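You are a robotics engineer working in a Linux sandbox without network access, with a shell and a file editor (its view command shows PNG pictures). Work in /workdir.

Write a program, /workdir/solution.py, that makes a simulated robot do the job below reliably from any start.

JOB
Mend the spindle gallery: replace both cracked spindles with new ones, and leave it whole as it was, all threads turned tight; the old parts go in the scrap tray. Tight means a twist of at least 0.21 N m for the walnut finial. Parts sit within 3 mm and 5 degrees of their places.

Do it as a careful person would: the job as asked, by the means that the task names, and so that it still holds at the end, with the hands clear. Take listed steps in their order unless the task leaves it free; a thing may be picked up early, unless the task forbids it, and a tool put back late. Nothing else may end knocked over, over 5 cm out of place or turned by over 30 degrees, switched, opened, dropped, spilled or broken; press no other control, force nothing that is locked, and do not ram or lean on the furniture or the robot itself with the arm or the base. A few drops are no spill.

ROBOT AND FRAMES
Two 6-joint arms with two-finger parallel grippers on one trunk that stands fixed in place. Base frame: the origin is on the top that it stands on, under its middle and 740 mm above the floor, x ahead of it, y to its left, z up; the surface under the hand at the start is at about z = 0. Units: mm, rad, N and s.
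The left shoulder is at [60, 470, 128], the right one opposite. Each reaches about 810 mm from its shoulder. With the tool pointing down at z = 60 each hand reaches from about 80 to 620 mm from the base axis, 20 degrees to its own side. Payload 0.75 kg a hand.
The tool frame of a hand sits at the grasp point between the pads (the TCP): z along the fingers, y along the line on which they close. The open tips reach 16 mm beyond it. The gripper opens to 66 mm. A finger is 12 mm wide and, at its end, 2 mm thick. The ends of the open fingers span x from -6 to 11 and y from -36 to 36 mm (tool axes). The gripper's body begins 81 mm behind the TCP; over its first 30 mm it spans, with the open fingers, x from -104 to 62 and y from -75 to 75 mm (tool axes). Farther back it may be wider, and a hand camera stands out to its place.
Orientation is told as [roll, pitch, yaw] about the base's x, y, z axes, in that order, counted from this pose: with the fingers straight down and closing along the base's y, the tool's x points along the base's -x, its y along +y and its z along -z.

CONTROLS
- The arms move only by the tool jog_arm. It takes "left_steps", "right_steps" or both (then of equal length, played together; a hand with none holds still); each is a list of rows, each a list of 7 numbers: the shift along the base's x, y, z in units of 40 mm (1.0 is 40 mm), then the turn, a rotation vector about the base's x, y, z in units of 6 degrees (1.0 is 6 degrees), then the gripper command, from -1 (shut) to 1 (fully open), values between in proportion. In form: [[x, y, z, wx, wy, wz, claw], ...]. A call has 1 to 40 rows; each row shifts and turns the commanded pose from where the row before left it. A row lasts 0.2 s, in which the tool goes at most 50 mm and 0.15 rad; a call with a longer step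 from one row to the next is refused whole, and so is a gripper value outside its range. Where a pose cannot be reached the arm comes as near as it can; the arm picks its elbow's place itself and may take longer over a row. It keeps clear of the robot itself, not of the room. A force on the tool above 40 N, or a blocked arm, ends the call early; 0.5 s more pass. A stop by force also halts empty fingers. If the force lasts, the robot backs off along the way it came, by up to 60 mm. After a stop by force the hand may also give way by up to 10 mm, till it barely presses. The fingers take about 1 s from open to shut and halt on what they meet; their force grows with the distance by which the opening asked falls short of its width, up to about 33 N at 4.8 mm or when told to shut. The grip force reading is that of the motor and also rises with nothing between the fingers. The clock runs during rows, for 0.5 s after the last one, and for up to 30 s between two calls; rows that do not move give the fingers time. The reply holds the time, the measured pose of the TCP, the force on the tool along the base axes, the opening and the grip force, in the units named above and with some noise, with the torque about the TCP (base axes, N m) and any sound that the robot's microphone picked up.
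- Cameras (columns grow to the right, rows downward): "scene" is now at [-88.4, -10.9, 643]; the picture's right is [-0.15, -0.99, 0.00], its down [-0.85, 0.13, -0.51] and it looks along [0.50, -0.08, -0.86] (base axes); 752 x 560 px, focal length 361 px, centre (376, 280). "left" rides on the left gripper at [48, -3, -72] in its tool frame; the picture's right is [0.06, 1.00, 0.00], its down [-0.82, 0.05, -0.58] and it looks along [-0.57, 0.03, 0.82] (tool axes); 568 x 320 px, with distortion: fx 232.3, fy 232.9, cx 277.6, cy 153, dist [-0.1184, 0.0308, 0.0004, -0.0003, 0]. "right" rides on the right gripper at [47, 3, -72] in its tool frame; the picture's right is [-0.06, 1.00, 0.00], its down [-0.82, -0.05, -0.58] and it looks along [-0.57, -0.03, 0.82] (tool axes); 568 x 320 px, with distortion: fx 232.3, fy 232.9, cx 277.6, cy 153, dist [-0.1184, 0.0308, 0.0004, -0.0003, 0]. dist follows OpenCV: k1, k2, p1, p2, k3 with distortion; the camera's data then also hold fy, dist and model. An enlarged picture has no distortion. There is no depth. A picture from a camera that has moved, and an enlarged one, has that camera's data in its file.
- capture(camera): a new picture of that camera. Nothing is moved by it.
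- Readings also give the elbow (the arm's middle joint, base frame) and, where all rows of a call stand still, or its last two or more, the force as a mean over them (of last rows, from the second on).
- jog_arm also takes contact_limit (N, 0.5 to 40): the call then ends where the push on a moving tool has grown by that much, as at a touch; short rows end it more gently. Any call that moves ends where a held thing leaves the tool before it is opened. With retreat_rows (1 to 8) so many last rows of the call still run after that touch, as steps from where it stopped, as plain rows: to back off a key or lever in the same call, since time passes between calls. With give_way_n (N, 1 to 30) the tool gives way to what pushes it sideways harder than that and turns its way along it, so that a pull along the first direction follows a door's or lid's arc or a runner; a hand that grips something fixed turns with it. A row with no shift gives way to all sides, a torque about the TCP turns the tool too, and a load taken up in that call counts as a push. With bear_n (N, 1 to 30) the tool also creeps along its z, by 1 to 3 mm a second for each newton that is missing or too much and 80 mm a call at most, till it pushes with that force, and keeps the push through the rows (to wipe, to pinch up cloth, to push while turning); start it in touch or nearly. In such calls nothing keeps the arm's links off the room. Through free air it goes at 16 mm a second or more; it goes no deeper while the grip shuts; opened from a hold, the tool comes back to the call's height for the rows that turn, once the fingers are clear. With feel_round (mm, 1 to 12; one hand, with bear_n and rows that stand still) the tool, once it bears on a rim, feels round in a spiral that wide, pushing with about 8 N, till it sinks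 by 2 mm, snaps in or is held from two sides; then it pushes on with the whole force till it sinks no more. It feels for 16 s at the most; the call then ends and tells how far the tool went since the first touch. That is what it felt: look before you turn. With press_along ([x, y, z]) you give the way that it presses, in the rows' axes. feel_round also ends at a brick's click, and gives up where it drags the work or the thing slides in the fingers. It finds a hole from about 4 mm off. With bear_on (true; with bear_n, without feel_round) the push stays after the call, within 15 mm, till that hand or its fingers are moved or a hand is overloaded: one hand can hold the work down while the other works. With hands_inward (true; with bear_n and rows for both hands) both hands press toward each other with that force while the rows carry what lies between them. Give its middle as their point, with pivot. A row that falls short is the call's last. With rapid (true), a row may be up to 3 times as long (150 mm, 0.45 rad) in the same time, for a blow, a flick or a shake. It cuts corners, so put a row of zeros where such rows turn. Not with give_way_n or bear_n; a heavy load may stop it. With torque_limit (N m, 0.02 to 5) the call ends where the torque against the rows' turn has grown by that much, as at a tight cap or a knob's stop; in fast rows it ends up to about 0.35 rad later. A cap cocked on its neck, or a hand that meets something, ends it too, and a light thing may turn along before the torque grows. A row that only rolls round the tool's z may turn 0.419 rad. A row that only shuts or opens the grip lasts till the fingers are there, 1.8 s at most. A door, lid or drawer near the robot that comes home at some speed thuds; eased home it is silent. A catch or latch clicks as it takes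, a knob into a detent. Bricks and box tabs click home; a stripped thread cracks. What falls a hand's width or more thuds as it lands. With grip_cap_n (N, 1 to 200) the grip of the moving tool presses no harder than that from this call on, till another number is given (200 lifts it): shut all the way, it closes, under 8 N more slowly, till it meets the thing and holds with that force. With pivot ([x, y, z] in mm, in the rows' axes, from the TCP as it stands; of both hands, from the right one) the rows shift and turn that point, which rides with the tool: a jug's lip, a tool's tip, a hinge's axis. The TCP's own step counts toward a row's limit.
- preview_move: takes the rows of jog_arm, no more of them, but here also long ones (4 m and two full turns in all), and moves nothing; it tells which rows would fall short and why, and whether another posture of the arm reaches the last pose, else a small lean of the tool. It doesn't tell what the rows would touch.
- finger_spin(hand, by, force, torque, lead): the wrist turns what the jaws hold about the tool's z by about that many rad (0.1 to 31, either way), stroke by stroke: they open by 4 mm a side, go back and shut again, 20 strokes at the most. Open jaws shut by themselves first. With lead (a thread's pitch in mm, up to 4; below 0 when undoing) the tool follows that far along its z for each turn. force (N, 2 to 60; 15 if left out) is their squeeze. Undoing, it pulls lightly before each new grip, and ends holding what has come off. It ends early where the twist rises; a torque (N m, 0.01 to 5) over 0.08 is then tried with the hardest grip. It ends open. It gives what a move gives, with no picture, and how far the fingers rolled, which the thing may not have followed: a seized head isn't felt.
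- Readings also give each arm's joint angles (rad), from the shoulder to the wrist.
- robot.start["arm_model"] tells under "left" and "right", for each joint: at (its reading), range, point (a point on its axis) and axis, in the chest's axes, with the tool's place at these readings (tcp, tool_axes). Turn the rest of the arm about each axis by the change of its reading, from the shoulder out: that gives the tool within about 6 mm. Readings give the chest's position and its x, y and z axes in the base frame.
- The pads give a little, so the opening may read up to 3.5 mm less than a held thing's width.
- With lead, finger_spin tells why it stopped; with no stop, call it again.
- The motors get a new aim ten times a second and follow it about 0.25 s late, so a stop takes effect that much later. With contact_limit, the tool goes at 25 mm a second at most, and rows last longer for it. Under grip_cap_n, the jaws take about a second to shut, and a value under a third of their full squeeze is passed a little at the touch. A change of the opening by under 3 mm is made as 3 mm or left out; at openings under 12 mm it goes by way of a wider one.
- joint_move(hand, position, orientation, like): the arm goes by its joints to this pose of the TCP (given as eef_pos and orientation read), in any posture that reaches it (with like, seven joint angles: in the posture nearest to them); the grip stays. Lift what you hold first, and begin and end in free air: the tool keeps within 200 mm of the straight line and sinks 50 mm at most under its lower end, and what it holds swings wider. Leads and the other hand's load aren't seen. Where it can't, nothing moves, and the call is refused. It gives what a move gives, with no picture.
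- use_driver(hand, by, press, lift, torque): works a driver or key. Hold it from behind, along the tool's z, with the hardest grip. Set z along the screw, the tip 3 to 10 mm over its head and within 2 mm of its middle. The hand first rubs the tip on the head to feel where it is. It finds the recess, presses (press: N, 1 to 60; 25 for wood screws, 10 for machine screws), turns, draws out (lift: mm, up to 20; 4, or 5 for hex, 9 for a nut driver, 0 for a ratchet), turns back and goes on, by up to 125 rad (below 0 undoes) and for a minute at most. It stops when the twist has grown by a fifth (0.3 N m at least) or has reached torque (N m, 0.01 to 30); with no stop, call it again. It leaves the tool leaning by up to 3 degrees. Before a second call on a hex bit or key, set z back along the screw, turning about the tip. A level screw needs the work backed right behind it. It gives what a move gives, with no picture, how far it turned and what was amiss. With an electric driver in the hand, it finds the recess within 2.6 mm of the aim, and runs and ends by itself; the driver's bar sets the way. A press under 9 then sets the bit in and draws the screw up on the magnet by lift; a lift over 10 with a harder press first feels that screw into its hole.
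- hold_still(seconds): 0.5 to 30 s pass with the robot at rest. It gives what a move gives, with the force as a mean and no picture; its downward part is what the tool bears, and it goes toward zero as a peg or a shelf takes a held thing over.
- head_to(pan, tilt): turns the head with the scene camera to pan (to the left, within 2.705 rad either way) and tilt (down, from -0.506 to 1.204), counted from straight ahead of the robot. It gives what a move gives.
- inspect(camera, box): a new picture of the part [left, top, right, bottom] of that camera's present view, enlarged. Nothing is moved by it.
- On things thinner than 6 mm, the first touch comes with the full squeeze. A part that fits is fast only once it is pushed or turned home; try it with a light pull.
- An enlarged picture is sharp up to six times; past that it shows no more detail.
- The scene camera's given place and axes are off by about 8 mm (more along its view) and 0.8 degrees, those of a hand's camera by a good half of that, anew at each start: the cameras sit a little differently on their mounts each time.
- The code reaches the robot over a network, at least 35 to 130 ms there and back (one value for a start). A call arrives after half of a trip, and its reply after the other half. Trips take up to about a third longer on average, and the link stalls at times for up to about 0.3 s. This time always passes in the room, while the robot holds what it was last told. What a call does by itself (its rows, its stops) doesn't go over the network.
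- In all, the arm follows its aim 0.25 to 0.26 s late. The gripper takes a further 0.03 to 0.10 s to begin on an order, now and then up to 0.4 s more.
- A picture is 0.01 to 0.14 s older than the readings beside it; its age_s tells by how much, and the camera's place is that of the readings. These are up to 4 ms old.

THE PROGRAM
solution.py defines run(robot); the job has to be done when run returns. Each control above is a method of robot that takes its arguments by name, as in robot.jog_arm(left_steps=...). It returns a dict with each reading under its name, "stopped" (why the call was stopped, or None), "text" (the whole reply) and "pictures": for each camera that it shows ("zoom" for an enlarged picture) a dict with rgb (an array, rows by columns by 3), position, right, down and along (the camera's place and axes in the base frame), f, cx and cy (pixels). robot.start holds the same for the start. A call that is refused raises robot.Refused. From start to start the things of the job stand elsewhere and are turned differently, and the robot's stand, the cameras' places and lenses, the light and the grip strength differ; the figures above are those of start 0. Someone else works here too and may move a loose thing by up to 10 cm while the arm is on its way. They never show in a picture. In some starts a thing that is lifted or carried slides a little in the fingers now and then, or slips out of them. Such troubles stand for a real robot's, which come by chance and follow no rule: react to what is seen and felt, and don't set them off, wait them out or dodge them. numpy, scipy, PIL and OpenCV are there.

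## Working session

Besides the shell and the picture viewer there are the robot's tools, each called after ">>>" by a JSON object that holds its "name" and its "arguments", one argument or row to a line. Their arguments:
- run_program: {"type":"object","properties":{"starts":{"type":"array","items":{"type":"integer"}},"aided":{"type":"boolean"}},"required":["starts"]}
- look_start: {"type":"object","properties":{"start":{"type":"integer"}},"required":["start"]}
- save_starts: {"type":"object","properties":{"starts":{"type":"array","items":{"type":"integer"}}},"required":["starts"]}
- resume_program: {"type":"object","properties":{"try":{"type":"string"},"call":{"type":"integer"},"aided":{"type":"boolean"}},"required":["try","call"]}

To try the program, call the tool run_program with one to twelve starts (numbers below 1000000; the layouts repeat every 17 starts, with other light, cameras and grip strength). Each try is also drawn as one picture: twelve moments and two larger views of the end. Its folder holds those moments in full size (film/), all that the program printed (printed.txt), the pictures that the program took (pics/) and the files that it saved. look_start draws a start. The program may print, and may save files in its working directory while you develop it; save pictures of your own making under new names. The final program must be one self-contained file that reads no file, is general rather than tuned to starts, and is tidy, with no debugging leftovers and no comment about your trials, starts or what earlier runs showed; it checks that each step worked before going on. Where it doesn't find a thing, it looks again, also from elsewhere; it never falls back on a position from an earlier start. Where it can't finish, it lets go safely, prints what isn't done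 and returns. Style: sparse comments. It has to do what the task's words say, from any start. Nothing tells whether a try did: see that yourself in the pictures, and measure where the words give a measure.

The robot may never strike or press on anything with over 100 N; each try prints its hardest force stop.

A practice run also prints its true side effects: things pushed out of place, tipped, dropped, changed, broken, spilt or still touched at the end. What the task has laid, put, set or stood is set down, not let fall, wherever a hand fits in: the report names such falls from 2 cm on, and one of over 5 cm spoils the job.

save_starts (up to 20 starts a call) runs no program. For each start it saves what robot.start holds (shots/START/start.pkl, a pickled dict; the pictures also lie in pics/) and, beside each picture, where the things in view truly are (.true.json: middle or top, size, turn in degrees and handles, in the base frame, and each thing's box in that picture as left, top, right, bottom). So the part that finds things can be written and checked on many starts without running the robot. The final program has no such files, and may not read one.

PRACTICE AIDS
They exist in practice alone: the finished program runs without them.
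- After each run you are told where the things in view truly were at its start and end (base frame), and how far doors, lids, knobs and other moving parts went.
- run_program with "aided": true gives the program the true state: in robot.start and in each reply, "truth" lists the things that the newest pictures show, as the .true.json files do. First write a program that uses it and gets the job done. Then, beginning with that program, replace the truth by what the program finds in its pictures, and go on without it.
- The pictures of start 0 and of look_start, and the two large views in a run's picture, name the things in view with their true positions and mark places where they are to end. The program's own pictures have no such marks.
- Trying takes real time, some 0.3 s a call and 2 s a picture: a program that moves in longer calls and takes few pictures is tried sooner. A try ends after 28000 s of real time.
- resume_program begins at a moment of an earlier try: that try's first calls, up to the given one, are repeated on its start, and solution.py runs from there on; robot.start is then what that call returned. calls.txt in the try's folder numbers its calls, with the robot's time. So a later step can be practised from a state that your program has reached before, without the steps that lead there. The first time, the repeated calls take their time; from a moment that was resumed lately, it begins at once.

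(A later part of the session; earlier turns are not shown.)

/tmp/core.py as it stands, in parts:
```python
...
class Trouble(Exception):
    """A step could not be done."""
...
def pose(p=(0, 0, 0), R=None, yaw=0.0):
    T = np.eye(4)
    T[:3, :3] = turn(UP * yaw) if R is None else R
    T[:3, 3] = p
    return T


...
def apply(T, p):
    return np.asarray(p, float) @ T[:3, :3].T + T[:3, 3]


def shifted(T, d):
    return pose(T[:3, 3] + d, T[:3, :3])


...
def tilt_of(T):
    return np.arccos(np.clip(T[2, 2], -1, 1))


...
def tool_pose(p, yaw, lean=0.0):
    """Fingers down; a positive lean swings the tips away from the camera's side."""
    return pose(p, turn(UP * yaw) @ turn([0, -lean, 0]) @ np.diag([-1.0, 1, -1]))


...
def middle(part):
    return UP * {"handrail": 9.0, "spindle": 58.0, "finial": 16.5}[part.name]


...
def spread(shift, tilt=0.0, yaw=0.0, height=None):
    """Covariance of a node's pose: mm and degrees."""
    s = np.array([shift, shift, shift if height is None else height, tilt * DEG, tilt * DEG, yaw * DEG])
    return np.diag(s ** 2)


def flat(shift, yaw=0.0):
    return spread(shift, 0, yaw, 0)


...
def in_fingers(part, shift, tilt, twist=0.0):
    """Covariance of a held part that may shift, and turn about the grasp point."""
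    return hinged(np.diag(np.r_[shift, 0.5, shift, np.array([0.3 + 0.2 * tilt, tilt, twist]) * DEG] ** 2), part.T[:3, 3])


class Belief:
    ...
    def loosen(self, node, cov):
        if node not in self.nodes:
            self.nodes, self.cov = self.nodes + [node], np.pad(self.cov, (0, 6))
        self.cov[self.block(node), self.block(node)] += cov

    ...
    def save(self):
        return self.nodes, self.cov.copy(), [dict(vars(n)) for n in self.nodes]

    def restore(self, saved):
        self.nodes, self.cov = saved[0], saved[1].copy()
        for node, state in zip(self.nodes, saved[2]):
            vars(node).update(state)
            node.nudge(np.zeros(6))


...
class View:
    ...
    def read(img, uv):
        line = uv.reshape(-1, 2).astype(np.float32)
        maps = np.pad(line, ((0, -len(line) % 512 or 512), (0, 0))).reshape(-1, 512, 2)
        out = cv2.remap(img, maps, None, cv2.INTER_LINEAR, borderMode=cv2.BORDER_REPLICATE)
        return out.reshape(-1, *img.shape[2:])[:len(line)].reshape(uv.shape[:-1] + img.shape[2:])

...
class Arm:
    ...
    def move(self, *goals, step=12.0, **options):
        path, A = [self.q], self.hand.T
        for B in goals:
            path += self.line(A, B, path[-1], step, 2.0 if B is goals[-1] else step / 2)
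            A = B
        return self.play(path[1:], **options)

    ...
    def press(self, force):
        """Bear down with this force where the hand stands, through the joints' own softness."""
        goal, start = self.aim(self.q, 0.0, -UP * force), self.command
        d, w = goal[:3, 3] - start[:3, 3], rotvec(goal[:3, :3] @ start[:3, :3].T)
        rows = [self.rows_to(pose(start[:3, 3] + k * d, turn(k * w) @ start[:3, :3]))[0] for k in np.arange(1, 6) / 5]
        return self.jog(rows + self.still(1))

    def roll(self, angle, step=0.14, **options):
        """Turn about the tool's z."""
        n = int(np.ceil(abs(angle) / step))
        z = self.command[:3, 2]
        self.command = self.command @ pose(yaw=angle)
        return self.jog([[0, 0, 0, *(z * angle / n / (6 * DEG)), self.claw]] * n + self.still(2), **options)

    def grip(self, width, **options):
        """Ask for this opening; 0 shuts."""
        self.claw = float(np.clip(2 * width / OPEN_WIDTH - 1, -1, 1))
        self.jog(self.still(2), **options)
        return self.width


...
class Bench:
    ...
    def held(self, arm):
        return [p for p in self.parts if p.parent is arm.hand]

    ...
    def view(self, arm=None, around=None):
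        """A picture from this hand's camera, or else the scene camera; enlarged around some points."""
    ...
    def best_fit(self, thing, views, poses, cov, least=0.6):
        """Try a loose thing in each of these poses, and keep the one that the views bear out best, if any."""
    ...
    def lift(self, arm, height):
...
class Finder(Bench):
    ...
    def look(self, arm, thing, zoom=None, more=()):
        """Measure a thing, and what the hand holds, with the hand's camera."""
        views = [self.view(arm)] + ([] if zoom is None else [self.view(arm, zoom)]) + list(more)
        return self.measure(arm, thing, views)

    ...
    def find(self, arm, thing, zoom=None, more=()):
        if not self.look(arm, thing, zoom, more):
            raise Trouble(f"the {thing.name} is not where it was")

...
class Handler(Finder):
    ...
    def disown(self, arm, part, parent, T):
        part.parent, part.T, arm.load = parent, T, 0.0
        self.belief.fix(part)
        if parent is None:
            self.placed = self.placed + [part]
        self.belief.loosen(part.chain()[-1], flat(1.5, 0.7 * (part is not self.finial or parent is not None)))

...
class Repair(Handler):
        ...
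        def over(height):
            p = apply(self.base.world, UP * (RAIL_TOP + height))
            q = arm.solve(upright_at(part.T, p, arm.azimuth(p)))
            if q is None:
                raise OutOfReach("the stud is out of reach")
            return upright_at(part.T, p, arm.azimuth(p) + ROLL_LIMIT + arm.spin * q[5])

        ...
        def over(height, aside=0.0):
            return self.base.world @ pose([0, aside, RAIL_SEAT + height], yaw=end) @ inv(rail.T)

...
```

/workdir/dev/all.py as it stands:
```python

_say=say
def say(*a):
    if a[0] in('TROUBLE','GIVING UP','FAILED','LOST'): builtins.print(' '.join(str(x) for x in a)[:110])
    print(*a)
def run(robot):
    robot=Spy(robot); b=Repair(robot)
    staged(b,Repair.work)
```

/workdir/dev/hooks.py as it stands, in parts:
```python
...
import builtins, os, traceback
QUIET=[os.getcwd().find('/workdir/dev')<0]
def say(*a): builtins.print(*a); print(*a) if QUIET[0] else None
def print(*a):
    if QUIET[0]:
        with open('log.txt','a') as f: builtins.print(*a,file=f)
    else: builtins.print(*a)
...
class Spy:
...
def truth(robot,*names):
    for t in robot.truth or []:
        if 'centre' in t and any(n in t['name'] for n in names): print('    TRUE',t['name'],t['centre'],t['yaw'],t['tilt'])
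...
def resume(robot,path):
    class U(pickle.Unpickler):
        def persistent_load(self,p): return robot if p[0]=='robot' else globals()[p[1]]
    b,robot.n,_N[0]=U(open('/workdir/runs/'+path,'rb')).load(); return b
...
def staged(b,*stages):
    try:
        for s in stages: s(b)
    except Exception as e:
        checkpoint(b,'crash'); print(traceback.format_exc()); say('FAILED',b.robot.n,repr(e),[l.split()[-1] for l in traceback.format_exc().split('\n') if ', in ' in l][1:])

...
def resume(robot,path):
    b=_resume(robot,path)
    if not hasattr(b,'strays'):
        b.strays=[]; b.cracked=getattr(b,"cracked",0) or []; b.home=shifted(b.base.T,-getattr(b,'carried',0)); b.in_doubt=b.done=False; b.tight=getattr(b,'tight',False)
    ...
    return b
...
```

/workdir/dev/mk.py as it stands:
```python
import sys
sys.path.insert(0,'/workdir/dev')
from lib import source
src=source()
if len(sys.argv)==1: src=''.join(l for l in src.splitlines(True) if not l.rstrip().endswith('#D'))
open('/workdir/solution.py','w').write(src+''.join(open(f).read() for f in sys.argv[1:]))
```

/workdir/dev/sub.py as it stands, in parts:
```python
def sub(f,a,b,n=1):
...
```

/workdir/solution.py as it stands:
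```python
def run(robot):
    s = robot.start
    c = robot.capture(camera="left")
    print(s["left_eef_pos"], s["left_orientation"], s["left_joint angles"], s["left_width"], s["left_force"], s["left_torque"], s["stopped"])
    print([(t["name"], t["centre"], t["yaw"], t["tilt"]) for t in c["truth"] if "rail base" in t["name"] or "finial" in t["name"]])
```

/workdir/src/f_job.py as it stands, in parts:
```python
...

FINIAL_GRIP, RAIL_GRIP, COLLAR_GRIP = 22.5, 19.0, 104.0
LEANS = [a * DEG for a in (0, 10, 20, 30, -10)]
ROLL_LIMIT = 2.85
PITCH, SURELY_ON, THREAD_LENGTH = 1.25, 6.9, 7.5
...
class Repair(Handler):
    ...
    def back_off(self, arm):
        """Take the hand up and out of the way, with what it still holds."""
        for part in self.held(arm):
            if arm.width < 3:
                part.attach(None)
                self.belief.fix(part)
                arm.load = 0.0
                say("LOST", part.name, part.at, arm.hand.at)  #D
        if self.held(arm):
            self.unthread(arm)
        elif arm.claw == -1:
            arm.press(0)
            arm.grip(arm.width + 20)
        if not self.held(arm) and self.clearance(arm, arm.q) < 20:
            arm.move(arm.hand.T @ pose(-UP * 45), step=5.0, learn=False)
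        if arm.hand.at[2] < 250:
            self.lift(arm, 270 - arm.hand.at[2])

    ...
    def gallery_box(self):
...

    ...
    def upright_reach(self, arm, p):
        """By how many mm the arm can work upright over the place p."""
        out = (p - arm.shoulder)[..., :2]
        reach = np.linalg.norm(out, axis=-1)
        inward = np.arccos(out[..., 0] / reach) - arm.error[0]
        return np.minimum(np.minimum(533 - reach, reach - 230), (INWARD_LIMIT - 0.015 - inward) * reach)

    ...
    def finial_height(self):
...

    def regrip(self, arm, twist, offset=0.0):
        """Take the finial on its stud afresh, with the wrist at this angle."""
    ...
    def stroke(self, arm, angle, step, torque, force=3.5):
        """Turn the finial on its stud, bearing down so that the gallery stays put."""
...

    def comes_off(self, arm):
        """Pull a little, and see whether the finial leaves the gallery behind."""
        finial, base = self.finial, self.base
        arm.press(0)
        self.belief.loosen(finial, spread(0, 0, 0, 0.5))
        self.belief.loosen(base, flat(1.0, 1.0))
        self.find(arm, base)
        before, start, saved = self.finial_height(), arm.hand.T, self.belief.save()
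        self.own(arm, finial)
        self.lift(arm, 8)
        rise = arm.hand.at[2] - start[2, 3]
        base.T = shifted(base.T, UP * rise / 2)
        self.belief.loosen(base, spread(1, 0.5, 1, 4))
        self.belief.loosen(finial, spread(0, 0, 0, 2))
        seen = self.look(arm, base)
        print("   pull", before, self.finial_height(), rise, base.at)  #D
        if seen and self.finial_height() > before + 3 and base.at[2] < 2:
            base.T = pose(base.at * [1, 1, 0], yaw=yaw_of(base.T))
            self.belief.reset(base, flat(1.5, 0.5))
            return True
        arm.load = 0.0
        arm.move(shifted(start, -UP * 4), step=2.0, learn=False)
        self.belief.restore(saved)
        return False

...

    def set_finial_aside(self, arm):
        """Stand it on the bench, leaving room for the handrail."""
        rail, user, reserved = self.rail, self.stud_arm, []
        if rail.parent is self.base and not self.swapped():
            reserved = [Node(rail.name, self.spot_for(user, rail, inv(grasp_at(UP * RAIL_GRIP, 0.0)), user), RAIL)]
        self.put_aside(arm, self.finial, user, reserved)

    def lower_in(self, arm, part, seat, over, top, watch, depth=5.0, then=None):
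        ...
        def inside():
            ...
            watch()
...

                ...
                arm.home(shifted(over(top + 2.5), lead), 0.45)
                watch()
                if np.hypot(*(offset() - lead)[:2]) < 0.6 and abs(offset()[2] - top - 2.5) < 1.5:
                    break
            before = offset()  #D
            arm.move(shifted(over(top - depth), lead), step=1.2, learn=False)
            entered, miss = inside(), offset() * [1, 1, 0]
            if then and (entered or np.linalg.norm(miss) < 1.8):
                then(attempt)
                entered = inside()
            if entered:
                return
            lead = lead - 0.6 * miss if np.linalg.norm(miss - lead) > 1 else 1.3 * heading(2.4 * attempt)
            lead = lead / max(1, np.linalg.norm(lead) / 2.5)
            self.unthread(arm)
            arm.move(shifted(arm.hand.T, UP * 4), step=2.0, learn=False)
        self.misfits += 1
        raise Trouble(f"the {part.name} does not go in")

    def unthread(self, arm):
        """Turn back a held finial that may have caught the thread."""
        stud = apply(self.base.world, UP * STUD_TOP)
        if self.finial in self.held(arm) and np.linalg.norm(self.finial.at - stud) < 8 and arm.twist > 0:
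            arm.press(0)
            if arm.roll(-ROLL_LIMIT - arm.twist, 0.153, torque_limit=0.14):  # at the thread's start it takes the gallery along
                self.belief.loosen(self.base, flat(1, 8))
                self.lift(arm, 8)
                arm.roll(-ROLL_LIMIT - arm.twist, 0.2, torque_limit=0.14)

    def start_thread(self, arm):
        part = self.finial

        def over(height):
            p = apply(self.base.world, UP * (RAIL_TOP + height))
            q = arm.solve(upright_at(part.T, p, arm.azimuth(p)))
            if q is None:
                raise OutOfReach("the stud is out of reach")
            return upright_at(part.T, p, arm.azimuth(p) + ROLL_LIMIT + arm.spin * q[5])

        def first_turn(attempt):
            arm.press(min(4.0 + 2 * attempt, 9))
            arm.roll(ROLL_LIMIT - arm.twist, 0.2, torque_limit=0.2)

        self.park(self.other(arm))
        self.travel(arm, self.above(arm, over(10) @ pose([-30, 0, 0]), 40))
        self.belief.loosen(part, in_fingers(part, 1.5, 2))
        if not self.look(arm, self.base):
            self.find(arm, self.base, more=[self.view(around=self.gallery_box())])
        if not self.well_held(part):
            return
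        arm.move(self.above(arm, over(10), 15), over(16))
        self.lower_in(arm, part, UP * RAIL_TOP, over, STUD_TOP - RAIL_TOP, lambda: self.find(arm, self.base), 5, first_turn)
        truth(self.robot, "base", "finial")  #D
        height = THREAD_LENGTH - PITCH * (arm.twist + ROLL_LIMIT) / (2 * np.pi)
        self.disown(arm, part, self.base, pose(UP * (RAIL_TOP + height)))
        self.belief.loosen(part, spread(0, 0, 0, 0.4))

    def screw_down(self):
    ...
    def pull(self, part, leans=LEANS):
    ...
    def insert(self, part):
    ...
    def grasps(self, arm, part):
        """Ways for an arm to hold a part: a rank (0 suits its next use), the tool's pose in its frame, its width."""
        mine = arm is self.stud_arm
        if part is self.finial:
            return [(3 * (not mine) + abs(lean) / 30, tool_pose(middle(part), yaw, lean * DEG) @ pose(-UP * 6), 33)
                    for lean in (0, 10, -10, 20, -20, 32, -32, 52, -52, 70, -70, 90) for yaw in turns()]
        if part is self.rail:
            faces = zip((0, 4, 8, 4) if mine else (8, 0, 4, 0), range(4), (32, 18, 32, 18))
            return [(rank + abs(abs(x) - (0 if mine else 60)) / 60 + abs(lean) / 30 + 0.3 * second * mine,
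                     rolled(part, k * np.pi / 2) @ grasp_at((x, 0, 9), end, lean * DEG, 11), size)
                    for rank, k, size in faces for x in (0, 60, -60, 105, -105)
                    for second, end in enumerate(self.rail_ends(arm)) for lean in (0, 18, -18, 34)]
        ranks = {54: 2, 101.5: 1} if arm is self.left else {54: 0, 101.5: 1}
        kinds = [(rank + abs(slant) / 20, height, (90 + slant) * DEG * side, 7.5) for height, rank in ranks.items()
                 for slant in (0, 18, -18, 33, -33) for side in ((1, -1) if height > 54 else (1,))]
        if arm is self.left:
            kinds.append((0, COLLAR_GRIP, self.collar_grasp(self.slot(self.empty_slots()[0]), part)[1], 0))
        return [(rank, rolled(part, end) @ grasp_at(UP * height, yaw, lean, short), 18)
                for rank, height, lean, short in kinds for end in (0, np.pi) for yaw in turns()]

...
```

```bash
cd /workdir; sed -n 1,110p src/b_vision.py; cat dev/sub.py
```

```text
# ---------------------------------------------------------------- pictures

class Node:
    """A frame that may ride on another one and may carry shapes."""

    def __init__(self, name, T=None, shapes=(), parent=None, colour="oak"):
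        self.name, self.shapes, self.parent, self.colour = name, list(shapes), parent, colour
        self.T = np.eye(4) if T is None else T

    @property
    def world(self):
        return self.T if self.parent is None else self.parent.world @ self.T

    @property
    def at(self):
        return self.world[:3, 3].copy()

    def chain(self):
        return [self] + (self.parent.chain() if self.parent else [])

    def attach(self, parent, world=None):
        world = self.world if world is None else world
        self.parent, self.T = parent, world if parent is None else inv(parent.world) @ world

    def basis(self):
        """The small motion, in base axes, that each of the node's six parameters makes."""
        return np.eye(6) if self.parent is None else np.kron(np.eye(2), self.parent.world[:3, :3])

    def nudge(self, d):
        self.T = pose(self.T[:3, 3] + d[:3], turn(d[3:]) @ self.T[:3, :3])

    def distance(self, P):
        local = apply(inv(self.world), P)
        return np.min([shape.distance(local) for shape in self.shapes], axis=0)


def spread(shift, tilt=0.0, yaw=0.0, height=None):
    """Covariance of a node's pose: mm and degrees."""
    s = np.array([shift, shift, shift if height is None else height, tilt * DEG, tilt * DEG, yaw * DEG])
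    return np.diag(s ** 2)


def flat(shift, yaw=0.0):
    return spread(shift, 0, yaw, 0)


def hinged(cov, offset):
    """This covariance for a node whose origin lies that far from the point it turns about."""
    lever = np.eye(6)
    lever[:3, 3:] = np.cross(np.eye(3), offset).T
    return lever @ cov @ lever.T


def in_fingers(part, shift, tilt, twist=0.0):
    """Covariance of a held part that may shift, and turn about the grasp point."""
    return hinged(np.diag(np.r_[shift, 0.5, shift, np.array([0.3 + 0.2 * tilt, tilt, twist]) * DEG] ** 2), part.T[:3, 3])


class Belief:
    """The joint covariance of all nodes whose pose is uncertain."""

    def __init__(self):
        self.nodes, self.cov = [], np.zeros((0, 0))

    def block(self, node):
        i = 6 * self.nodes.index(node)
        return slice(i, i + 6)

    def loosen(self, node, cov):
        if node not in self.nodes:
            self.nodes, self.cov = self.nodes + [node], np.pad(self.cov, (0, 6))
        self.cov[self.block(node), self.block(node)] += cov

    def fix(self, node):
        if node in self.nodes:
            self.cov = np.delete(np.delete(self.cov, self.block(node), 0), self.block(node), 1)
            self.nodes = [n for n in self.nodes if n is not node]

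    def reset(self, node, cov):
        self.fix(node)
        self.loosen(node, cov)

    def save(self):
        return self.nodes, self.cov.copy(), [dict(vars(n)) for n in self.nodes]

    def restore(self, saved):
        self.nodes, self.cov = saved[0], saved[1].copy()
        for node, state in zip(self.nodes, saved[2]):
            vars(node).update(state)
            node.nudge(np.zeros(6))


def camera_pose(pic):
    axes = np.array([pic["right"], pic["down"], pic["along"]]).T
    return pose(pic["position"], Rotation.from_matrix(axes).as_matrix())


class View:
    """A picture, with the node of the camera that took it."""

    def __init__(self, pic, camera):
        self.camera, self.rgb = camera, np.asarray(pic["rgb"])
        self.f = np.array([pic["f"], pic.get("fy", pic["f"])])
        self.c = np.array([pic["cx"], pic["cy"]]) - 0.5
        self.dist = np.array(pic.get("dist", np.zeros(5)), float)
        self.size = np.array(self.rgb.shape[1::-1])
        self.smooth = cv2.GaussianBlur(self.rgb.astype(np.float32), (0, 0), 0.7)
        r, g, b = cv2.split(self.smooth)
def sub(f,a,b,n=1):
    f='/workdir/'+f; s=open(f).read(); assert s.count(a)==n,(f,a,s.count(a)); open(f,'w').write(s.replace(a,b))
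G,P,V,A,D,S,E,J=['src/%s.py'%n for n in ['a_geom','a2_parts','b_vision','c_arm','d_find','d2_seek','e_hand','f_job']]
```

```bash
cd /workdir; cp -r src src_v12; cat > /tmp/e1.py <<'EOF'
import sys; sys.path.insert(0,'/workdir/dev')
from sub import *
sub(J,'FINIAL_GRIP, RAIL_GRIP, COLLAR_GRIP = 22.5, 19.0, 104.0','FINIAL_GRIP, RAIL_GRIP, COLLAR_GRIP = 25.0, 19.0, 104.0')
sub(J,'''        if self.held(arm):
            self.unthread(arm)
        elif arm.claw == -1:
            arm.press(0)
''','''        if not self.held(arm) and arm.claw == -1:
            arm.press(1)
''')
sub(J,'533 - reach','532 - reach')
sub(J,'''        elif arm.claw == -1:
            arm.press(0)
            arm.grip(52)''','''        elif arm.claw == -1:
            arm.press(1)  # under a pull, opening fingers can catch below the bulge
            arm.grip(52)''')
s=open('/workdir/'+J).read()
a=s.index('    def comes_off(self, arm):'); b=s.index('    def set_finial_aside')
s=s[:a]+'''    def leave_on_stud(self, arm):
        """The held finial hangs on the first turn of the thread."""
        height = np.clip(self.finial_height(), THREAD_LENGTH - PITCH, THREAD_LENGTH)
        self.disown(arm, self.finial, self.base, pose(UP * (RAIL_TOP + height)))
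        self.belief.loosen(self.finial, spread(0, 0, 0, 0.4))

    def comes_off(self, arm):
        """Pull on the held finial, and see whether it leaves the gallery behind; else set both down again."""
        base = self.base
        arm.press(0)
        start, saved = arm.hand.T, self.belief.save()
        self.lift(arm, 14)
        views = [self.view(arm), self.view(around=self.gallery_box())]
        seen = self.best_fit(base, views, [base.T, shifted(base.T, UP * 9)], spread(2, 1, 3, 3))
        say("   pull", seen, "%.1f" % (arm.hand.at[2] - start[2, 3]), base.at, "%.1f" % (tilt_of(base.T) / DEG))  #D
        truth(self.robot, "base", "finial")  #D
        stays = seen and base.at[2] < 3.5
        self.belief.restore(saved)
        if not stays:
            arm.move(shifted(start, -UP * 4), step=2.0, learn=False)
            self.leave_on_stud(arm)
        return stays

    def unscrew(self):
        arm = self.stud_arm
        self.regrip(arm, 0.0, PAD_MIDDLE)
        self.stroke(arm, -1.0, 0.05, 0.6, 5)
        for _ in range(16):
            self.regrip(arm, ROLL_LIMIT)
            height = self.finial_height()
            last = height > SURELY_ON - 0.3
            angle = ROLL_LIMIT + arm.twist
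            self.stroke(arm, -(angle if last else min(angle, (SURELY_ON - height) / PITCH * 2 * np.pi)), 0.3, 0.2)
            if last:
                arm.press(0)
                self.belief.loosen(self.finial, spread(0, 0, 0, 0.5))
                self.belief.loosen(self.base, flat(1.0, 1.0))
                self.find(arm, self.base)
                self.own(arm, self.finial)
                if self.comes_off(arm):
                    return self.lift(arm, 15)
        raise Trouble("the finial does not come off")

'''+s[b:]
a=s.index('    def unthread(self, arm):'); b=s.index('    def start_thread')
s=s[:a]+s[b:]
open('/workdir/'+J,'w').write(s)
sub(J,'''                then(attempt)
                entered = inside()
''','''                entered = then(attempt)
''')
sub(J,'''            self.unthread(arm)
            arm.move(shifted(arm.hand.T, UP * 4)''','''            arm.move(shifted(arm.hand.T, UP * 4)''')
sub(J,'''        def first_turn(attempt):
            arm.press(min(4.0 + 2 * attempt, 9))
            arm.roll(ROLL_LIMIT - arm.twist, 0.2, torque_limit=0.2)
''','''        def first_turn(attempt):
            """Tells whether the thread has caught: plain to see, or else shown by a pull."""
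            arm.press(min(4.0 + 2 * attempt, 9))
            arm.roll(ROLL_LIMIT - arm.twist, 0.2, torque_limit=0.2)
            self.belief.loosen(part, in_fingers(part, 0.5, 0.7, 0.2))
            seen = self.look(arm, self.base)
            x, y, z = part.at - apply(self.base.world, UP * RAIL_TOP)
            say("   turned", seen, attempt, np.array([x, y, z]), "%.2f" % arm.twist)  #D
            seen = seen and not FORCE_PULL  #D
            if seen and z < THREAD_LENGTH - 0.2 and np.hypot(x, y) < 2.5:
                self.leave_on_stud(arm)
            elif self.comes_off(arm):
                arm.roll(-ROLL_LIMIT - arm.twist, 0.2)
            return part.parent is self.base
''')
sub(J,'''        truth(self.robot, "base", "finial")  #D
        height = THREAD_LENGTH - PITCH * (arm.twist + ROLL_LIMIT) / (2 * np.pi)
        self.disown(arm, part, self.base, pose(UP * (RAIL_TOP + height)))
        self.belief.loosen(part, spread(0, 0, 0, 0.4))
''','''        truth(self.robot, "base", "finial")  #D
''')
sub(J,'''            return [(3 * (not mine) + abs(lean) / 30, tool_pose(middle(part), yaw, lean * DEG) @ pose(-UP * 6), 33)
''','''            return [(3 * (not mine) + abs(lean) / 30,
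                     tool_pose(middle(part), yaw, lean * DEG) @ pose(-UP * (6 if lean else FINIAL_GRIP - middle(part)[2])), 33)
''')
EOF
python3 /tmp/e1.py; echo 'FORCE_PULL=False' >> dev/hooks.py; grep -n "def lower_in" -A36 src/f_job.py
```

```text
300:    def lower_in(self, arm, part, seat, over, top, watch, depth=5.0, then=None):
301-        """Lower a held part past the height at which it meets its seat. over(h) holds it h above the seat."""
302-        lead = np.zeros(3)
303-
304-        def offset():
305-            return part.at - apply(self.base.world, seat)
306-
307-        def inside():
308-            self.belief.loosen(part, in_fingers(part, 0.5, 0.7, 0.2))
309-            watch()
310-            print("   lower", part.name, top, attempt, before, offset(), "tilt %.1f" % (tilt_of(part.world) / DEG))  #D
311-            return offset()[2] < top - max(1.8, np.hypot(*offset()[:2]))
312-
313-        for attempt in range(8):
314-            for _ in range(3):
315-                arm.home(shifted(over(top + 2.5), lead), 0.45)
316-                watch()
317-                if np.hypot(*(offset() - lead)[:2]) < 0.6 and abs(offset()[2] - top - 2.5) < 1.5:
318-                    break
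319-            before = offset()  #D
320-            arm.move(shifted(over(top - depth), lead), step=1.2, learn=False)
321-            entered, miss = inside(), offset() * [1, 1, 0]
322-            if then and (entered or np.linalg.norm(miss) < 1.8):
323-                entered = then(attempt)
324-            if entered:
325-                return
326-            lead = lead - 0.6 * miss if np.linalg.norm(miss - lead) > 1 else 1.3 * heading(2.4 * attempt)
327-            lead = lead / max(1, np.linalg.norm(lead) / 2.5)
328-            arm.move(shifted(arm.hand.T, UP * 4), step=2.0, learn=False)
329-        self.misfits += 1
330-        raise Trouble(f"the {part.name} does not go in")
331-
332-    def start_thread(self, arm):
333-        part = self.finial
334-
335-        def over(height):
336-            p = apply(self.base.world, UP * (RAIL_TOP + height))
```

```bash
cd /workdir; cat > /tmp/res2.py <<'EOF'
FORCE_PULL=True
def run(robot):
    robot=Spy(robot); b=resume(robot,'075_start6015/ck_369_start_thread.pkl')
    staged(b,Repair.work)
EOF
python3 dev/mk.py dev/hooks.py /tmp/res2.py; python3 -m py_compile solution.py
```

```text
(no output)
```

>>> {"name": "resume_program", "arguments": {
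  "try": "075_start6015",
  "call": 369,
  "aided": true
}}

```text
start 6015: the program ran to its end; ended at 991 s after 100 calls; force stops 0; side effects: none; picture: runs/086_start6015/film.png
truly, at the start (base frame, mm): oak rail base middle [185.0, 26.0, 77.0], turned -61.0 degrees; oak spindle middle [124.0, 136.0, 78.0], turned -61.0 degrees; oak spindle middle [229.0, 367.0, 70.0], turned -119.0 degrees; oak spindle middle [165.0, 63.0, 78.0], turned -61.0 degrees; oak spindle middle [205.0, 324.0, 70.0], turned -119.0 degrees; oak spindle middle [226.0, -47.0, 78.0], turned -61.0 degrees; oak spindle middle [247.0, -84.0, 78.0], turned -61.0 degrees; oak handrail middle [185.0, 26.0, 135.0], turned -61.0 degrees; walnut finial middle [185.0, 26.0, 161.0], turned -61.0 degrees; cracked spindle middle [144.0, 100.0, 78.0], turned -61.0 degrees; cracked spindle middle [206.0, -10.0, 78.0], turned -61.0 degrees; scrap tray top [303.0, -334.0, 4.0], turned -98.0 degrees; spindle holder middle [277.0, 312.0, 11.0], turned -119.0 degrees; leaflet middle [560.0, -12.0, 133.0], turned -79.0 degrees; scrap tray middle [303.0, -334.0, 15.0], turned -98.0 degrees
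truly, at the end (base frame, mm): oak rail base middle [182.0, 35.0, 77.0], turned -61.0 degrees; oak spindle middle [121.0, 145.0, 78.0], turned -61.0 degrees; oak spindle middle [142.0, 108.0, 78.0], turned 75.0 degrees; oak spindle middle [162.0, 71.0, 78.0], turned -61.0 degrees; oak spindle middle [203.0, -2.0, 78.0], turned 172.0 degrees; oak spindle middle [223.0, -39.0, 78.0], turned -61.0 degrees; oak spindle middle [244.0, -75.0, 78.0], turned -61.0 degrees; oak handrail middle [182.0, 35.0, 135.0], turned -61.0 degrees; walnut finial middle [182.0, 35.0, 161.0], turned 17.0 degrees; cracked spindle middle [303.0, -322.0, 13.0], turned -98.0 degrees; cracked spindle middle [298.0, -361.0, 13.0], turned -98.0 degrees; scrap tray top [303.0, -334.0, 4.0], turned -98.0 degrees; scrap tray middle [303.0, -334.0, 15.0], turned -98.0 degrees; spindle holder middle [277.0, 312.0, 11.0], turned -119.0 degrees; walnut brace middle [333.0, 575.0, 18.0], turned -90.0 degrees; walnut brace middle [295.0, 575.0, 18.0], turned -90.0 degrees
   turned True 0 [-0.46  0.94  5.74] 2.85
   pull True 9.8 [185.65  33.64   9.87] 0.3
```

```bash
cd /workdir; grep -v "^  fit\|agree" runs/086_start6015/log.txt | cut -c1-170 | head -70; cat > /tmp/res2.py <<'EOF'
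FORCE_PULL=True
def run(robot):
    robot=Spy(robot); b=resume(robot,'075_start6011/ck_389_start_thread.pkl')
    staged(b,Repair.work)
EOF
python3 dev/mk.py dev/hooks.py /tmp/res2.py
```

```text
   held finial 0.3 [ 0.03 -0.1  22.75]
STEP start_thread 369
CHECKPOINT 369_start_thread call 369 rss 120 cpu 1
   held finial 0.4 [ 0.7   0.72 22.65]
   lower finial 10.0 0 [ 0.08 -0.04 11.57] [0.19 0.6  7.01] tilt 0.5
 #383 jog_arm {'torque_limit': 0.2} [185.4  36.  175.1] F[ 0.5 -1.3  6. ] M[-0.01  0.01  0.07] w31.5 g33 t807 | None | []
   turned True 0 [-0.46  0.94  5.74] 2.85
     guess gallery [184.77  32.95   0.  ] 1051 0.93 1221
   pull True 9.8 [185.65  33.64   9.87] 0.3
    TRUE oak rail base [184.0, 34.0, 87.0] -61.0 0
    TRUE walnut finial [184.0, 33.0, 177.0] 70.0 0
    TRUE oak rail base [183.0, 34.0, 77.0] -61.0 0
    TRUE walnut finial [183.0, 34.0, 167.0] 70.0 0
STEP screw_down 389
CHECKPOINT 389_screw_down call 389 rss 200 cpu 5
   miss [-0.   -0.78 -2.53] [ 0.02  0.02 -0.87]
   miss [-0.12  0.19 -0.66] [-0.12  0.19 -0.66]
 #398 jog_arm {'torque_limit': 0.13} [184.7  38.1 175.9] F[-0.2  1.8  4.3] M[ 0.05 -0.12  0.03] w31.5 g33 t836 | None | []
   stroke 5.14 [184.78  34.26   0.  ] -60.8 [ 0.05 -0.12  0.03] 2.84
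   miss [-1.01  0.33 -0.46] [-0.51 -0.58 -0.05]
 #406 jog_arm {'torque_limit': 0.13} [184.6  37.4 175.6] F[ 0.7 -5.4  8.7] M[ 0.33 -0.13  0.03] w31.5 g33 t855 | None | []
   stroke 4.00 [184.8   34.64   0.  ] -60.9 [ 0.33 -0.13  0.03] 2.84
   miss [ 0.02 -0.86  0.71] [-0.37  0.24  0.43]
 #414 jog_arm {'torque_limit': 0.13} [183.8  38.4 174.6] F[ 0.9 -3.4 10.5] M[ 0.44 -0.11  0.08] w31.5 g33 t874 | None | []
   stroke 2.86 [184.21  34.9    0.  ] -60.8 [ 0.44 -0.11  0.08] 2.84
   miss [-0.93 -0.4   0.59] [-0.73  0.01 -0.6 ]
 #422 jog_arm {'torque_limit': 0.13} [183.4  38.7 172.4] F[-0.2 -3.6  6.7] M[ 0.32 -0.16  0.09] w31.9 g33 t892 | None | []
   stroke 1.71 [184.02  35.31   0.  ] -60.9 [ 0.32 -0.16  0.09] 2.85
   miss [-0.04 -0.11 -0.96] [-0.04 -0.11 -0.96]
 #429 jog_arm {'torque_limit': 0.13} [183.6  38.9 171.2] F[-0.8 -0.3  3.4] M[-0.03 -0.2   0.07] w31.9 g33 t912 | None | []
   stroke 0.96 [183.77  35.57   0.  ] -60.8 [-0.03 -0.2   0.07] 0.85
   miss [-0.13 -1.34 -0.68] [-0.22 -0.54 -0.05]
 #437 jog_arm {'torque_limit': 0.13} [184.5  38.6 171.6] F[-1.4  6.3  0.6] M[-0.32 -0.29  0.07] w31.9 g33 t932 | None | []
   stroke 0.23 [184.35  35.47   0.  ] -60.9 [-0.32 -0.29  0.07] 0.84
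   miss [ 0.21 -1.02  0.33] [0.42 0.17 0.56]
 #445 jog_arm {'torque_limit': 0.13} [184.6  38.2 172. ] F[-0.6  5.3 -0.7] M[-0.34  0.03 -0.15] w31.5 g33 t949 | stopped in row 20 (left hand): the torque grew by the amo
   stroke -0.16 [184.29  35.34   0.  ] -60.9 [-0.34  0.03 -0.15] -0.94
   miss [-0.21  2.89 -0.19] [-0.04  0.29 -1.5 ]
   miss [-0.12  0.36 -1.42] [-0.12  0.36 -1.42]
   twist 0.01 [-0.08  0.07  0.22] 31.5
   twist 0.05 [-0.08  0.05  0.18] 31.5
   twist 0.09 [0.21 0.06 0.27] 31.5
   twist 0.13 [ 0.1  -0.1   0.29] 31.5
   twist 0.17 [ 0.16 -0.06  0.32] 31.5
   twist 0.20 [0.16 0.02 0.37] 31.5
   twist 0.24 [0.19 0.01 0.41] 31.5
STEP check_result 466
CHECKPOINT 466_check_result call 466 rss 200 cpu 8
```

>>> {"name": "resume_program", "arguments": {
  "try": "075_start6011",
  "call": 389,
  "aided": true
}}

```text
start 6011: the program ran to its end; ended at 1091 s after 138 calls; force stops 0; side effects: none; picture: runs/087_start6011/film.png
truly, at the start (base frame, mm): oak rail base middle [278.0, -22.0, 77.0], turned -111.0 degrees; oak spindle middle [322.0, 96.0, 78.0], turned -111.0 degrees; oak spindle middle [130.0, 240.0, 70.0], turned -76.0 degrees; oak spindle middle [293.0, 18.0, 78.0], turned -111.0 degrees; oak spindle middle [142.0, 191.0, 70.0], turned -76.0 degrees; oak spindle middle [249.0, -100.0, 78.0], turned -111.0 degrees; oak spindle middle [234.0, -140.0, 78.0], turned -111.0 degrees; oak handrail middle [278.0, -22.0, 135.0], turned -111.0 degrees; walnut finial middle [278.0, -22.0, 161.0], turned -111.0 degrees; cracked spindle middle [308.0, 57.0, 78.0], turned -111.0 degrees; cracked spindle middle [264.0, -61.0, 78.0], turned -111.0 degrees; scrap tray top [194.0, -283.0, 4.0], turned -106.0 degrees; leaflet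 middle [502.0, 106.0, 133.0], turned -93.0 degrees; scrap tray middle [194.0, -283.0, 15.0], turned -106.0 degrees; spindle holder middle [203.0, 233.0, 11.0], turned -76.0 degrees
truly, at the end (base frame, mm): oak rail base middle [285.0, -39.0, 77.0], turned -111.0 degrees; oak spindle middle [330.0, 79.0, 78.0], turned -111.0 degrees; oak spindle middle [315.0, 39.0, 78.0], turned -82.0 degrees; oak spindle middle [300.0, 0.0, 78.0], turned -111.0 degrees; oak spindle middle [270.0, -79.0, 78.0], turned -90.0 degrees; oak spindle middle [256.0, -118.0, 78.0], turned -111.0 degrees; oak spindle middle [241.0, -157.0, 78.0], turned -111.0 degrees; oak handrail middle [285.0, -39.0, 135.0], turned -111.0 degrees; walnut finial middle [285.0, -39.0, 161.0], turned -173.0 degrees; cracked spindle middle [189.0, -303.0, 13.0], turned 74.0 degrees; cracked spindle middle [197.0, -270.0, 13.0], turned -105.0 degrees; scrap tray top [194.0, -283.0, 4.0], turned -106.0 degrees; walnut brace middle [295.0, 575.0, 18.0], turned -90.0 degrees; walnut brace middle [333.0, 575.0, 18.0], turned -90.0 degrees; walnut brace middle [257.0, 575.0, 18.0], turned -90.0 degrees; walnut brace middle [371.0, 575.0, 18.0], turned -90.0 degrees
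   turned True 1 [ 0.14 -1.26  5.78] 2.84
   pull True 11.4 [280.53 -39.93  11.57] 0.3
```

```bash
cd /workdir; cat > /tmp/res2.py <<'EOF'
_li=Repair.lower_in
def lower_in(self,arm,part,seat,over,top,watch,depth=5.0,then=None):
    n=[0]
    def over2(h): return over(max(h,10.0)) if n[0]<1 else over(h)
    def then2(attempt):
        n[0]+=1
        if n[0]==1:
            p=arm.press; arm.press=lambda f: p(0)
            r=then(attempt); del arm.press; return r
        return then(attempt)
    return _li(self,arm,part,seat,over2,top,watch,depth,then2)
Repair.lower_in=lower_in
def run(robot):
    robot=Spy(robot); b=resume(robot,'075_start6011/ck_389_start_thread.pkl')
    staged(b,Repair.work)
EOF
python3 dev/mk.py dev/hooks.py /tmp/res2.py
```

```text
(no output)
```

>>> {"name": "resume_program", "arguments": {
  "try": "075_start6011",
  "call": 389,
  "aided": true
}}

```text
start 6011: the program ran to its end; ended at 893 s after 34 calls; force stops 0; side effects: none; picture: runs/088_start6011/film.png
truly, at the start (base frame, mm): oak rail base middle [278.0, -22.0, 77.0], turned -111.0 degrees; oak spindle middle [322.0, 96.0, 78.0], turned -111.0 degrees; oak spindle middle [130.0, 240.0, 70.0], turned -76.0 degrees; oak spindle middle [293.0, 18.0, 78.0], turned -111.0 degrees; oak spindle middle [142.0, 191.0, 70.0], turned -76.0 degrees; oak spindle middle [249.0, -100.0, 78.0], turned -111.0 degrees; oak spindle middle [234.0, -140.0, 78.0], turned -111.0 degrees; oak handrail middle [278.0, -22.0, 135.0], turned -111.0 degrees; walnut finial middle [278.0, -22.0, 161.0], turned -111.0 degrees; cracked spindle middle [308.0, 57.0, 78.0], turned -111.0 degrees; cracked spindle middle [264.0, -61.0, 78.0], turned -111.0 degrees; scrap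 tray top [194.0, -283.0, 4.0], turned -106.0 degrees; leaflet middle [502.0, 106.0, 133.0], turned -93.0 degrees; scrap tray middle [194.0, -283.0, 15.0], turned -106.0 degrees; spindle holder middle [203.0, 233.0, 11.0], turned -76.0 degrees
truly, at the end (base frame, mm): oak rail base middle [279.0, -35.0, 77.0], turned -110.0 degrees; oak spindle middle [321.0, 84.0, 78.0], turned -110.0 degrees; oak spindle middle [307.0, 45.0, 78.0], turned -81.0 degrees; oak spindle middle [293.0, 5.0, 78.0], turned -110.0 degrees; oak spindle middle [265.0, -74.0, 78.0], turned -89.0 degrees; oak spindle middle [251.0, -114.0, 78.0], turned -110.0 degrees; oak spindle middle [237.0, -153.0, 78.0], turned -109.0 degrees; oak handrail middle [279.0, -35.0, 135.0], turned -110.0 degrees; walnut finial middle [298.0, -188.0, 17.0], turned -32.0 degrees; cracked spindle middle [189.0, -303.0, 13.0], turned 74.0 degrees; cracked spindle middle [197.0, -270.0, 13.0], turned -105.0 degrees; scrap tray top [194.0, -283.0, 4.0], turned -106.0 degrees; walnut brace middle [295.0, 575.0, 18.0], turned -90.0 degrees; walnut brace middle [333.0, 575.0, 18.0], turned -90.0 degrees; walnut brace middle [257.0, 575.0, 18.0], turned -90.0 degrees; walnut brace middle [371.0, 575.0, 18.0], turned -90.0 degrees
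TROUBLE 402 start_thread AttributeError("Can't get local object 'lower_in.<locals>.then2.<locals>.<lambda>'")
TROUBLE 402 take_stock AttributeError("Can't get local object 'lower_in.<locals>.then2.<locals>.<lambda>'")
TROUBLE 402 take_stock AttributeError("Can't get local object 'lower_in.<locals>.then2.<locals>.<lambda>'")
TROUBLE 402 take_stock AttributeError("Can't get local object 'lower_in.<locals>.then2.<locals>.<lambda>'")
TROUBLE 402 take_stock AttributeError("Can't get local object 'lower_in.<locals>.then2.<locals>.<lambda>'")
TROUBLE 402 take_stock AttributeError("Can't get local object 'lower_in.<locals>.then2.<locals>.<lambda>'")
TROUBLE 402 take_stock AttributeError("Can't get local object 'lower_in.<locals>.then2.<locals>.<lambda>'")
TROUBLE 402 take_stock AttributeError("Can't get local object 'lower_in.<locals>.then2.<locals>.<lambda>'")
TROUBLE 402 take_stock AttributeError("Can't get local object 'lower_in.<locals>.then2.<locals>.<lambda>'")
GIVING UP ['finial not screwed tight', 'gallery not seen whole and in its place']
```

```bash
cd /workdir; cat > /tmp/res2.py <<'EOF'
_li=Repair.lower_in; _pr=Arm.press
def lower_in(self,arm,part,seat,over,top,watch,depth=5.0,then=None):
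    n=[0]
    def over2(h): return over(max(h,10.0)) if n[0]<1 else over(h)
    def then2(attempt):
        n[0]+=1
        if n[0]==1:
            Arm.press=lambda s,f: _pr(s,0)
            r=then(attempt); Arm.press=_pr; return r
        return then(attempt)
    return _li(self,arm,part,seat,over2,top,watch,depth,then2)
Repair.lower_in=lower_in
def run(robot):
    robot=Spy(robot); b=resume(robot,'075_start6011/ck_389_start_thread.pkl')
    staged(b,Repair.work)
EOF
python3 dev/mk.py dev/hooks.py /tmp/res2.py
```

```text
(no output)
```

>>> {"name": "resume_program", "arguments": {
  "try": "075_start6011",
  "call": 389,
  "aided": true
}}

```text
start 6011: the program ran to its end; ended at 1114 s after 146 calls; force stops 0; side effects: none; picture: runs/089_start6011/film.png
truly, at the start (base frame, mm): oak rail base middle [278.0, -22.0, 77.0], turned -111.0 degrees; oak spindle middle [322.0, 96.0, 78.0], turned -111.0 degrees; oak spindle middle [130.0, 240.0, 70.0], turned -76.0 degrees; oak spindle middle [293.0, 18.0, 78.0], turned -111.0 degrees; oak spindle middle [142.0, 191.0, 70.0], turned -76.0 degrees; oak spindle middle [249.0, -100.0, 78.0], turned -111.0 degrees; oak spindle middle [234.0, -140.0, 78.0], turned -111.0 degrees; oak handrail middle [278.0, -22.0, 135.0], turned -111.0 degrees; walnut finial middle [278.0, -22.0, 161.0], turned -111.0 degrees; cracked spindle middle [308.0, 57.0, 78.0], turned -111.0 degrees; cracked spindle middle [264.0, -61.0, 78.0], turned -111.0 degrees; scrap tray top [194.0, -283.0, 4.0], turned -106.0 degrees; leaflet middle [502.0, 106.0, 133.0], turned -93.0 degrees; scrap tray middle [194.0, -283.0, 15.0], turned -106.0 degrees; spindle holder middle [203.0, 233.0, 11.0], turned -76.0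 degrees
truly, at the end (base frame, mm): oak rail base middle [273.0, -46.0, 77.0], turned -114.0 degrees; oak spindle middle [323.0, 69.0, 78.0], turned -114.0 degrees; oak spindle middle [306.0, 31.0, 78.0], turned -85.0 degrees; oak spindle middle [289.0, -7.0, 78.0], turned -114.0 degrees; oak spindle middle [256.0, -84.0, 78.0], turned -93.0 degrees; oak spindle middle [239.0, -123.0, 78.0], turned -114.0 degrees; oak spindle middle [222.0, -161.0, 78.0], turned -114.0 degrees; oak handrail middle [273.0, -46.0, 135.0], turned -114.0 degrees; walnut finial middle [273.0, -46.0, 161.0], turned -175.0 degrees; cracked spindle middle [189.0, -303.0, 13.0], turned 74.0 degrees; cracked spindle middle [197.0, -270.0, 13.0], turned -105.0 degrees; scrap tray top [194.0, -283.0, 4.0], turned -106.0 degrees; walnut brace middle [295.0, 575.0, 18.0], turned -90.0 degrees; walnut brace middle [333.0, 575.0, 18.0], turned -90.0 degrees; walnut brace middle [257.0, 575.0, 18.0], turned -90.0 degrees; walnut brace middle [371.0, 575.0, 18.0], turned -90.0 degrees
   turned True 0 [2.25 0.18 9.32] 2.84
   pull True 13.0 [281.26 -37.92   0.04] 0.1
   turned True 1 [ 0.14 -1.6   5.82] 2.84
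```

```bash
cd /workdir; cat > /tmp/ins.py <<'EOF'
import glob,re,collections
import numpy as np
cnt=collections.Counter(); bad=[]
for f in sorted(glob.glob('runs/06[5-9]_start*/log.txt')+glob.glob('runs/07[0-5]_start*/log.txt')):
    step=None; att={}
    for l in open(f):
        if l.startswith('STEP'): step=tuple(l.split()[1:3])
        m=re.match(r'   lower (\w+) ([\d.]+) (\d+)',l)
        if m: att[(step,m[1],m[2])]=int(m[3])
    for k,v in att.items():
        cnt[(k[1],k[2],v)]+=1
        if v>=3: bad.append((f,k,v))
for k in sorted(cnt): print(k,cnt[k])
for b in bad: print(b)
EOF
python3 /tmp/ins.py
```

```text
('finial', '10.0', 0) 62
('finial', '10.0', 1) 5
('finial', '10.0', 3) 1
('handrail', '10.0', 0) 66
('handrail', '10.0', 1) 2
('handrail', '28.0', 0) 65
('handrail', '28.0', 1) 2
('handrail', '28.0', 2) 1
('spindle', '10.0', 0) 123
('spindle', '10.0', 1) 13
('spindle', '10.0', 2) 1
('spindle', '10.0', 5) 1
('runs/067_start4038/log.txt', (('start_thread', '414'), 'finial', '10.0'), 3)
('runs/067_start4044/log.txt', (('insert', '289'), 'spindle', '10.0'), 5)
```

```bash
cd /workdir; python3 dev/mk.py dev/hooks.py dev/all.py; python3 -m py_compile solution.py; df -h /workdir | tail -1
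```

```text
/dev/vda        252G   27G   55G  33% /
```

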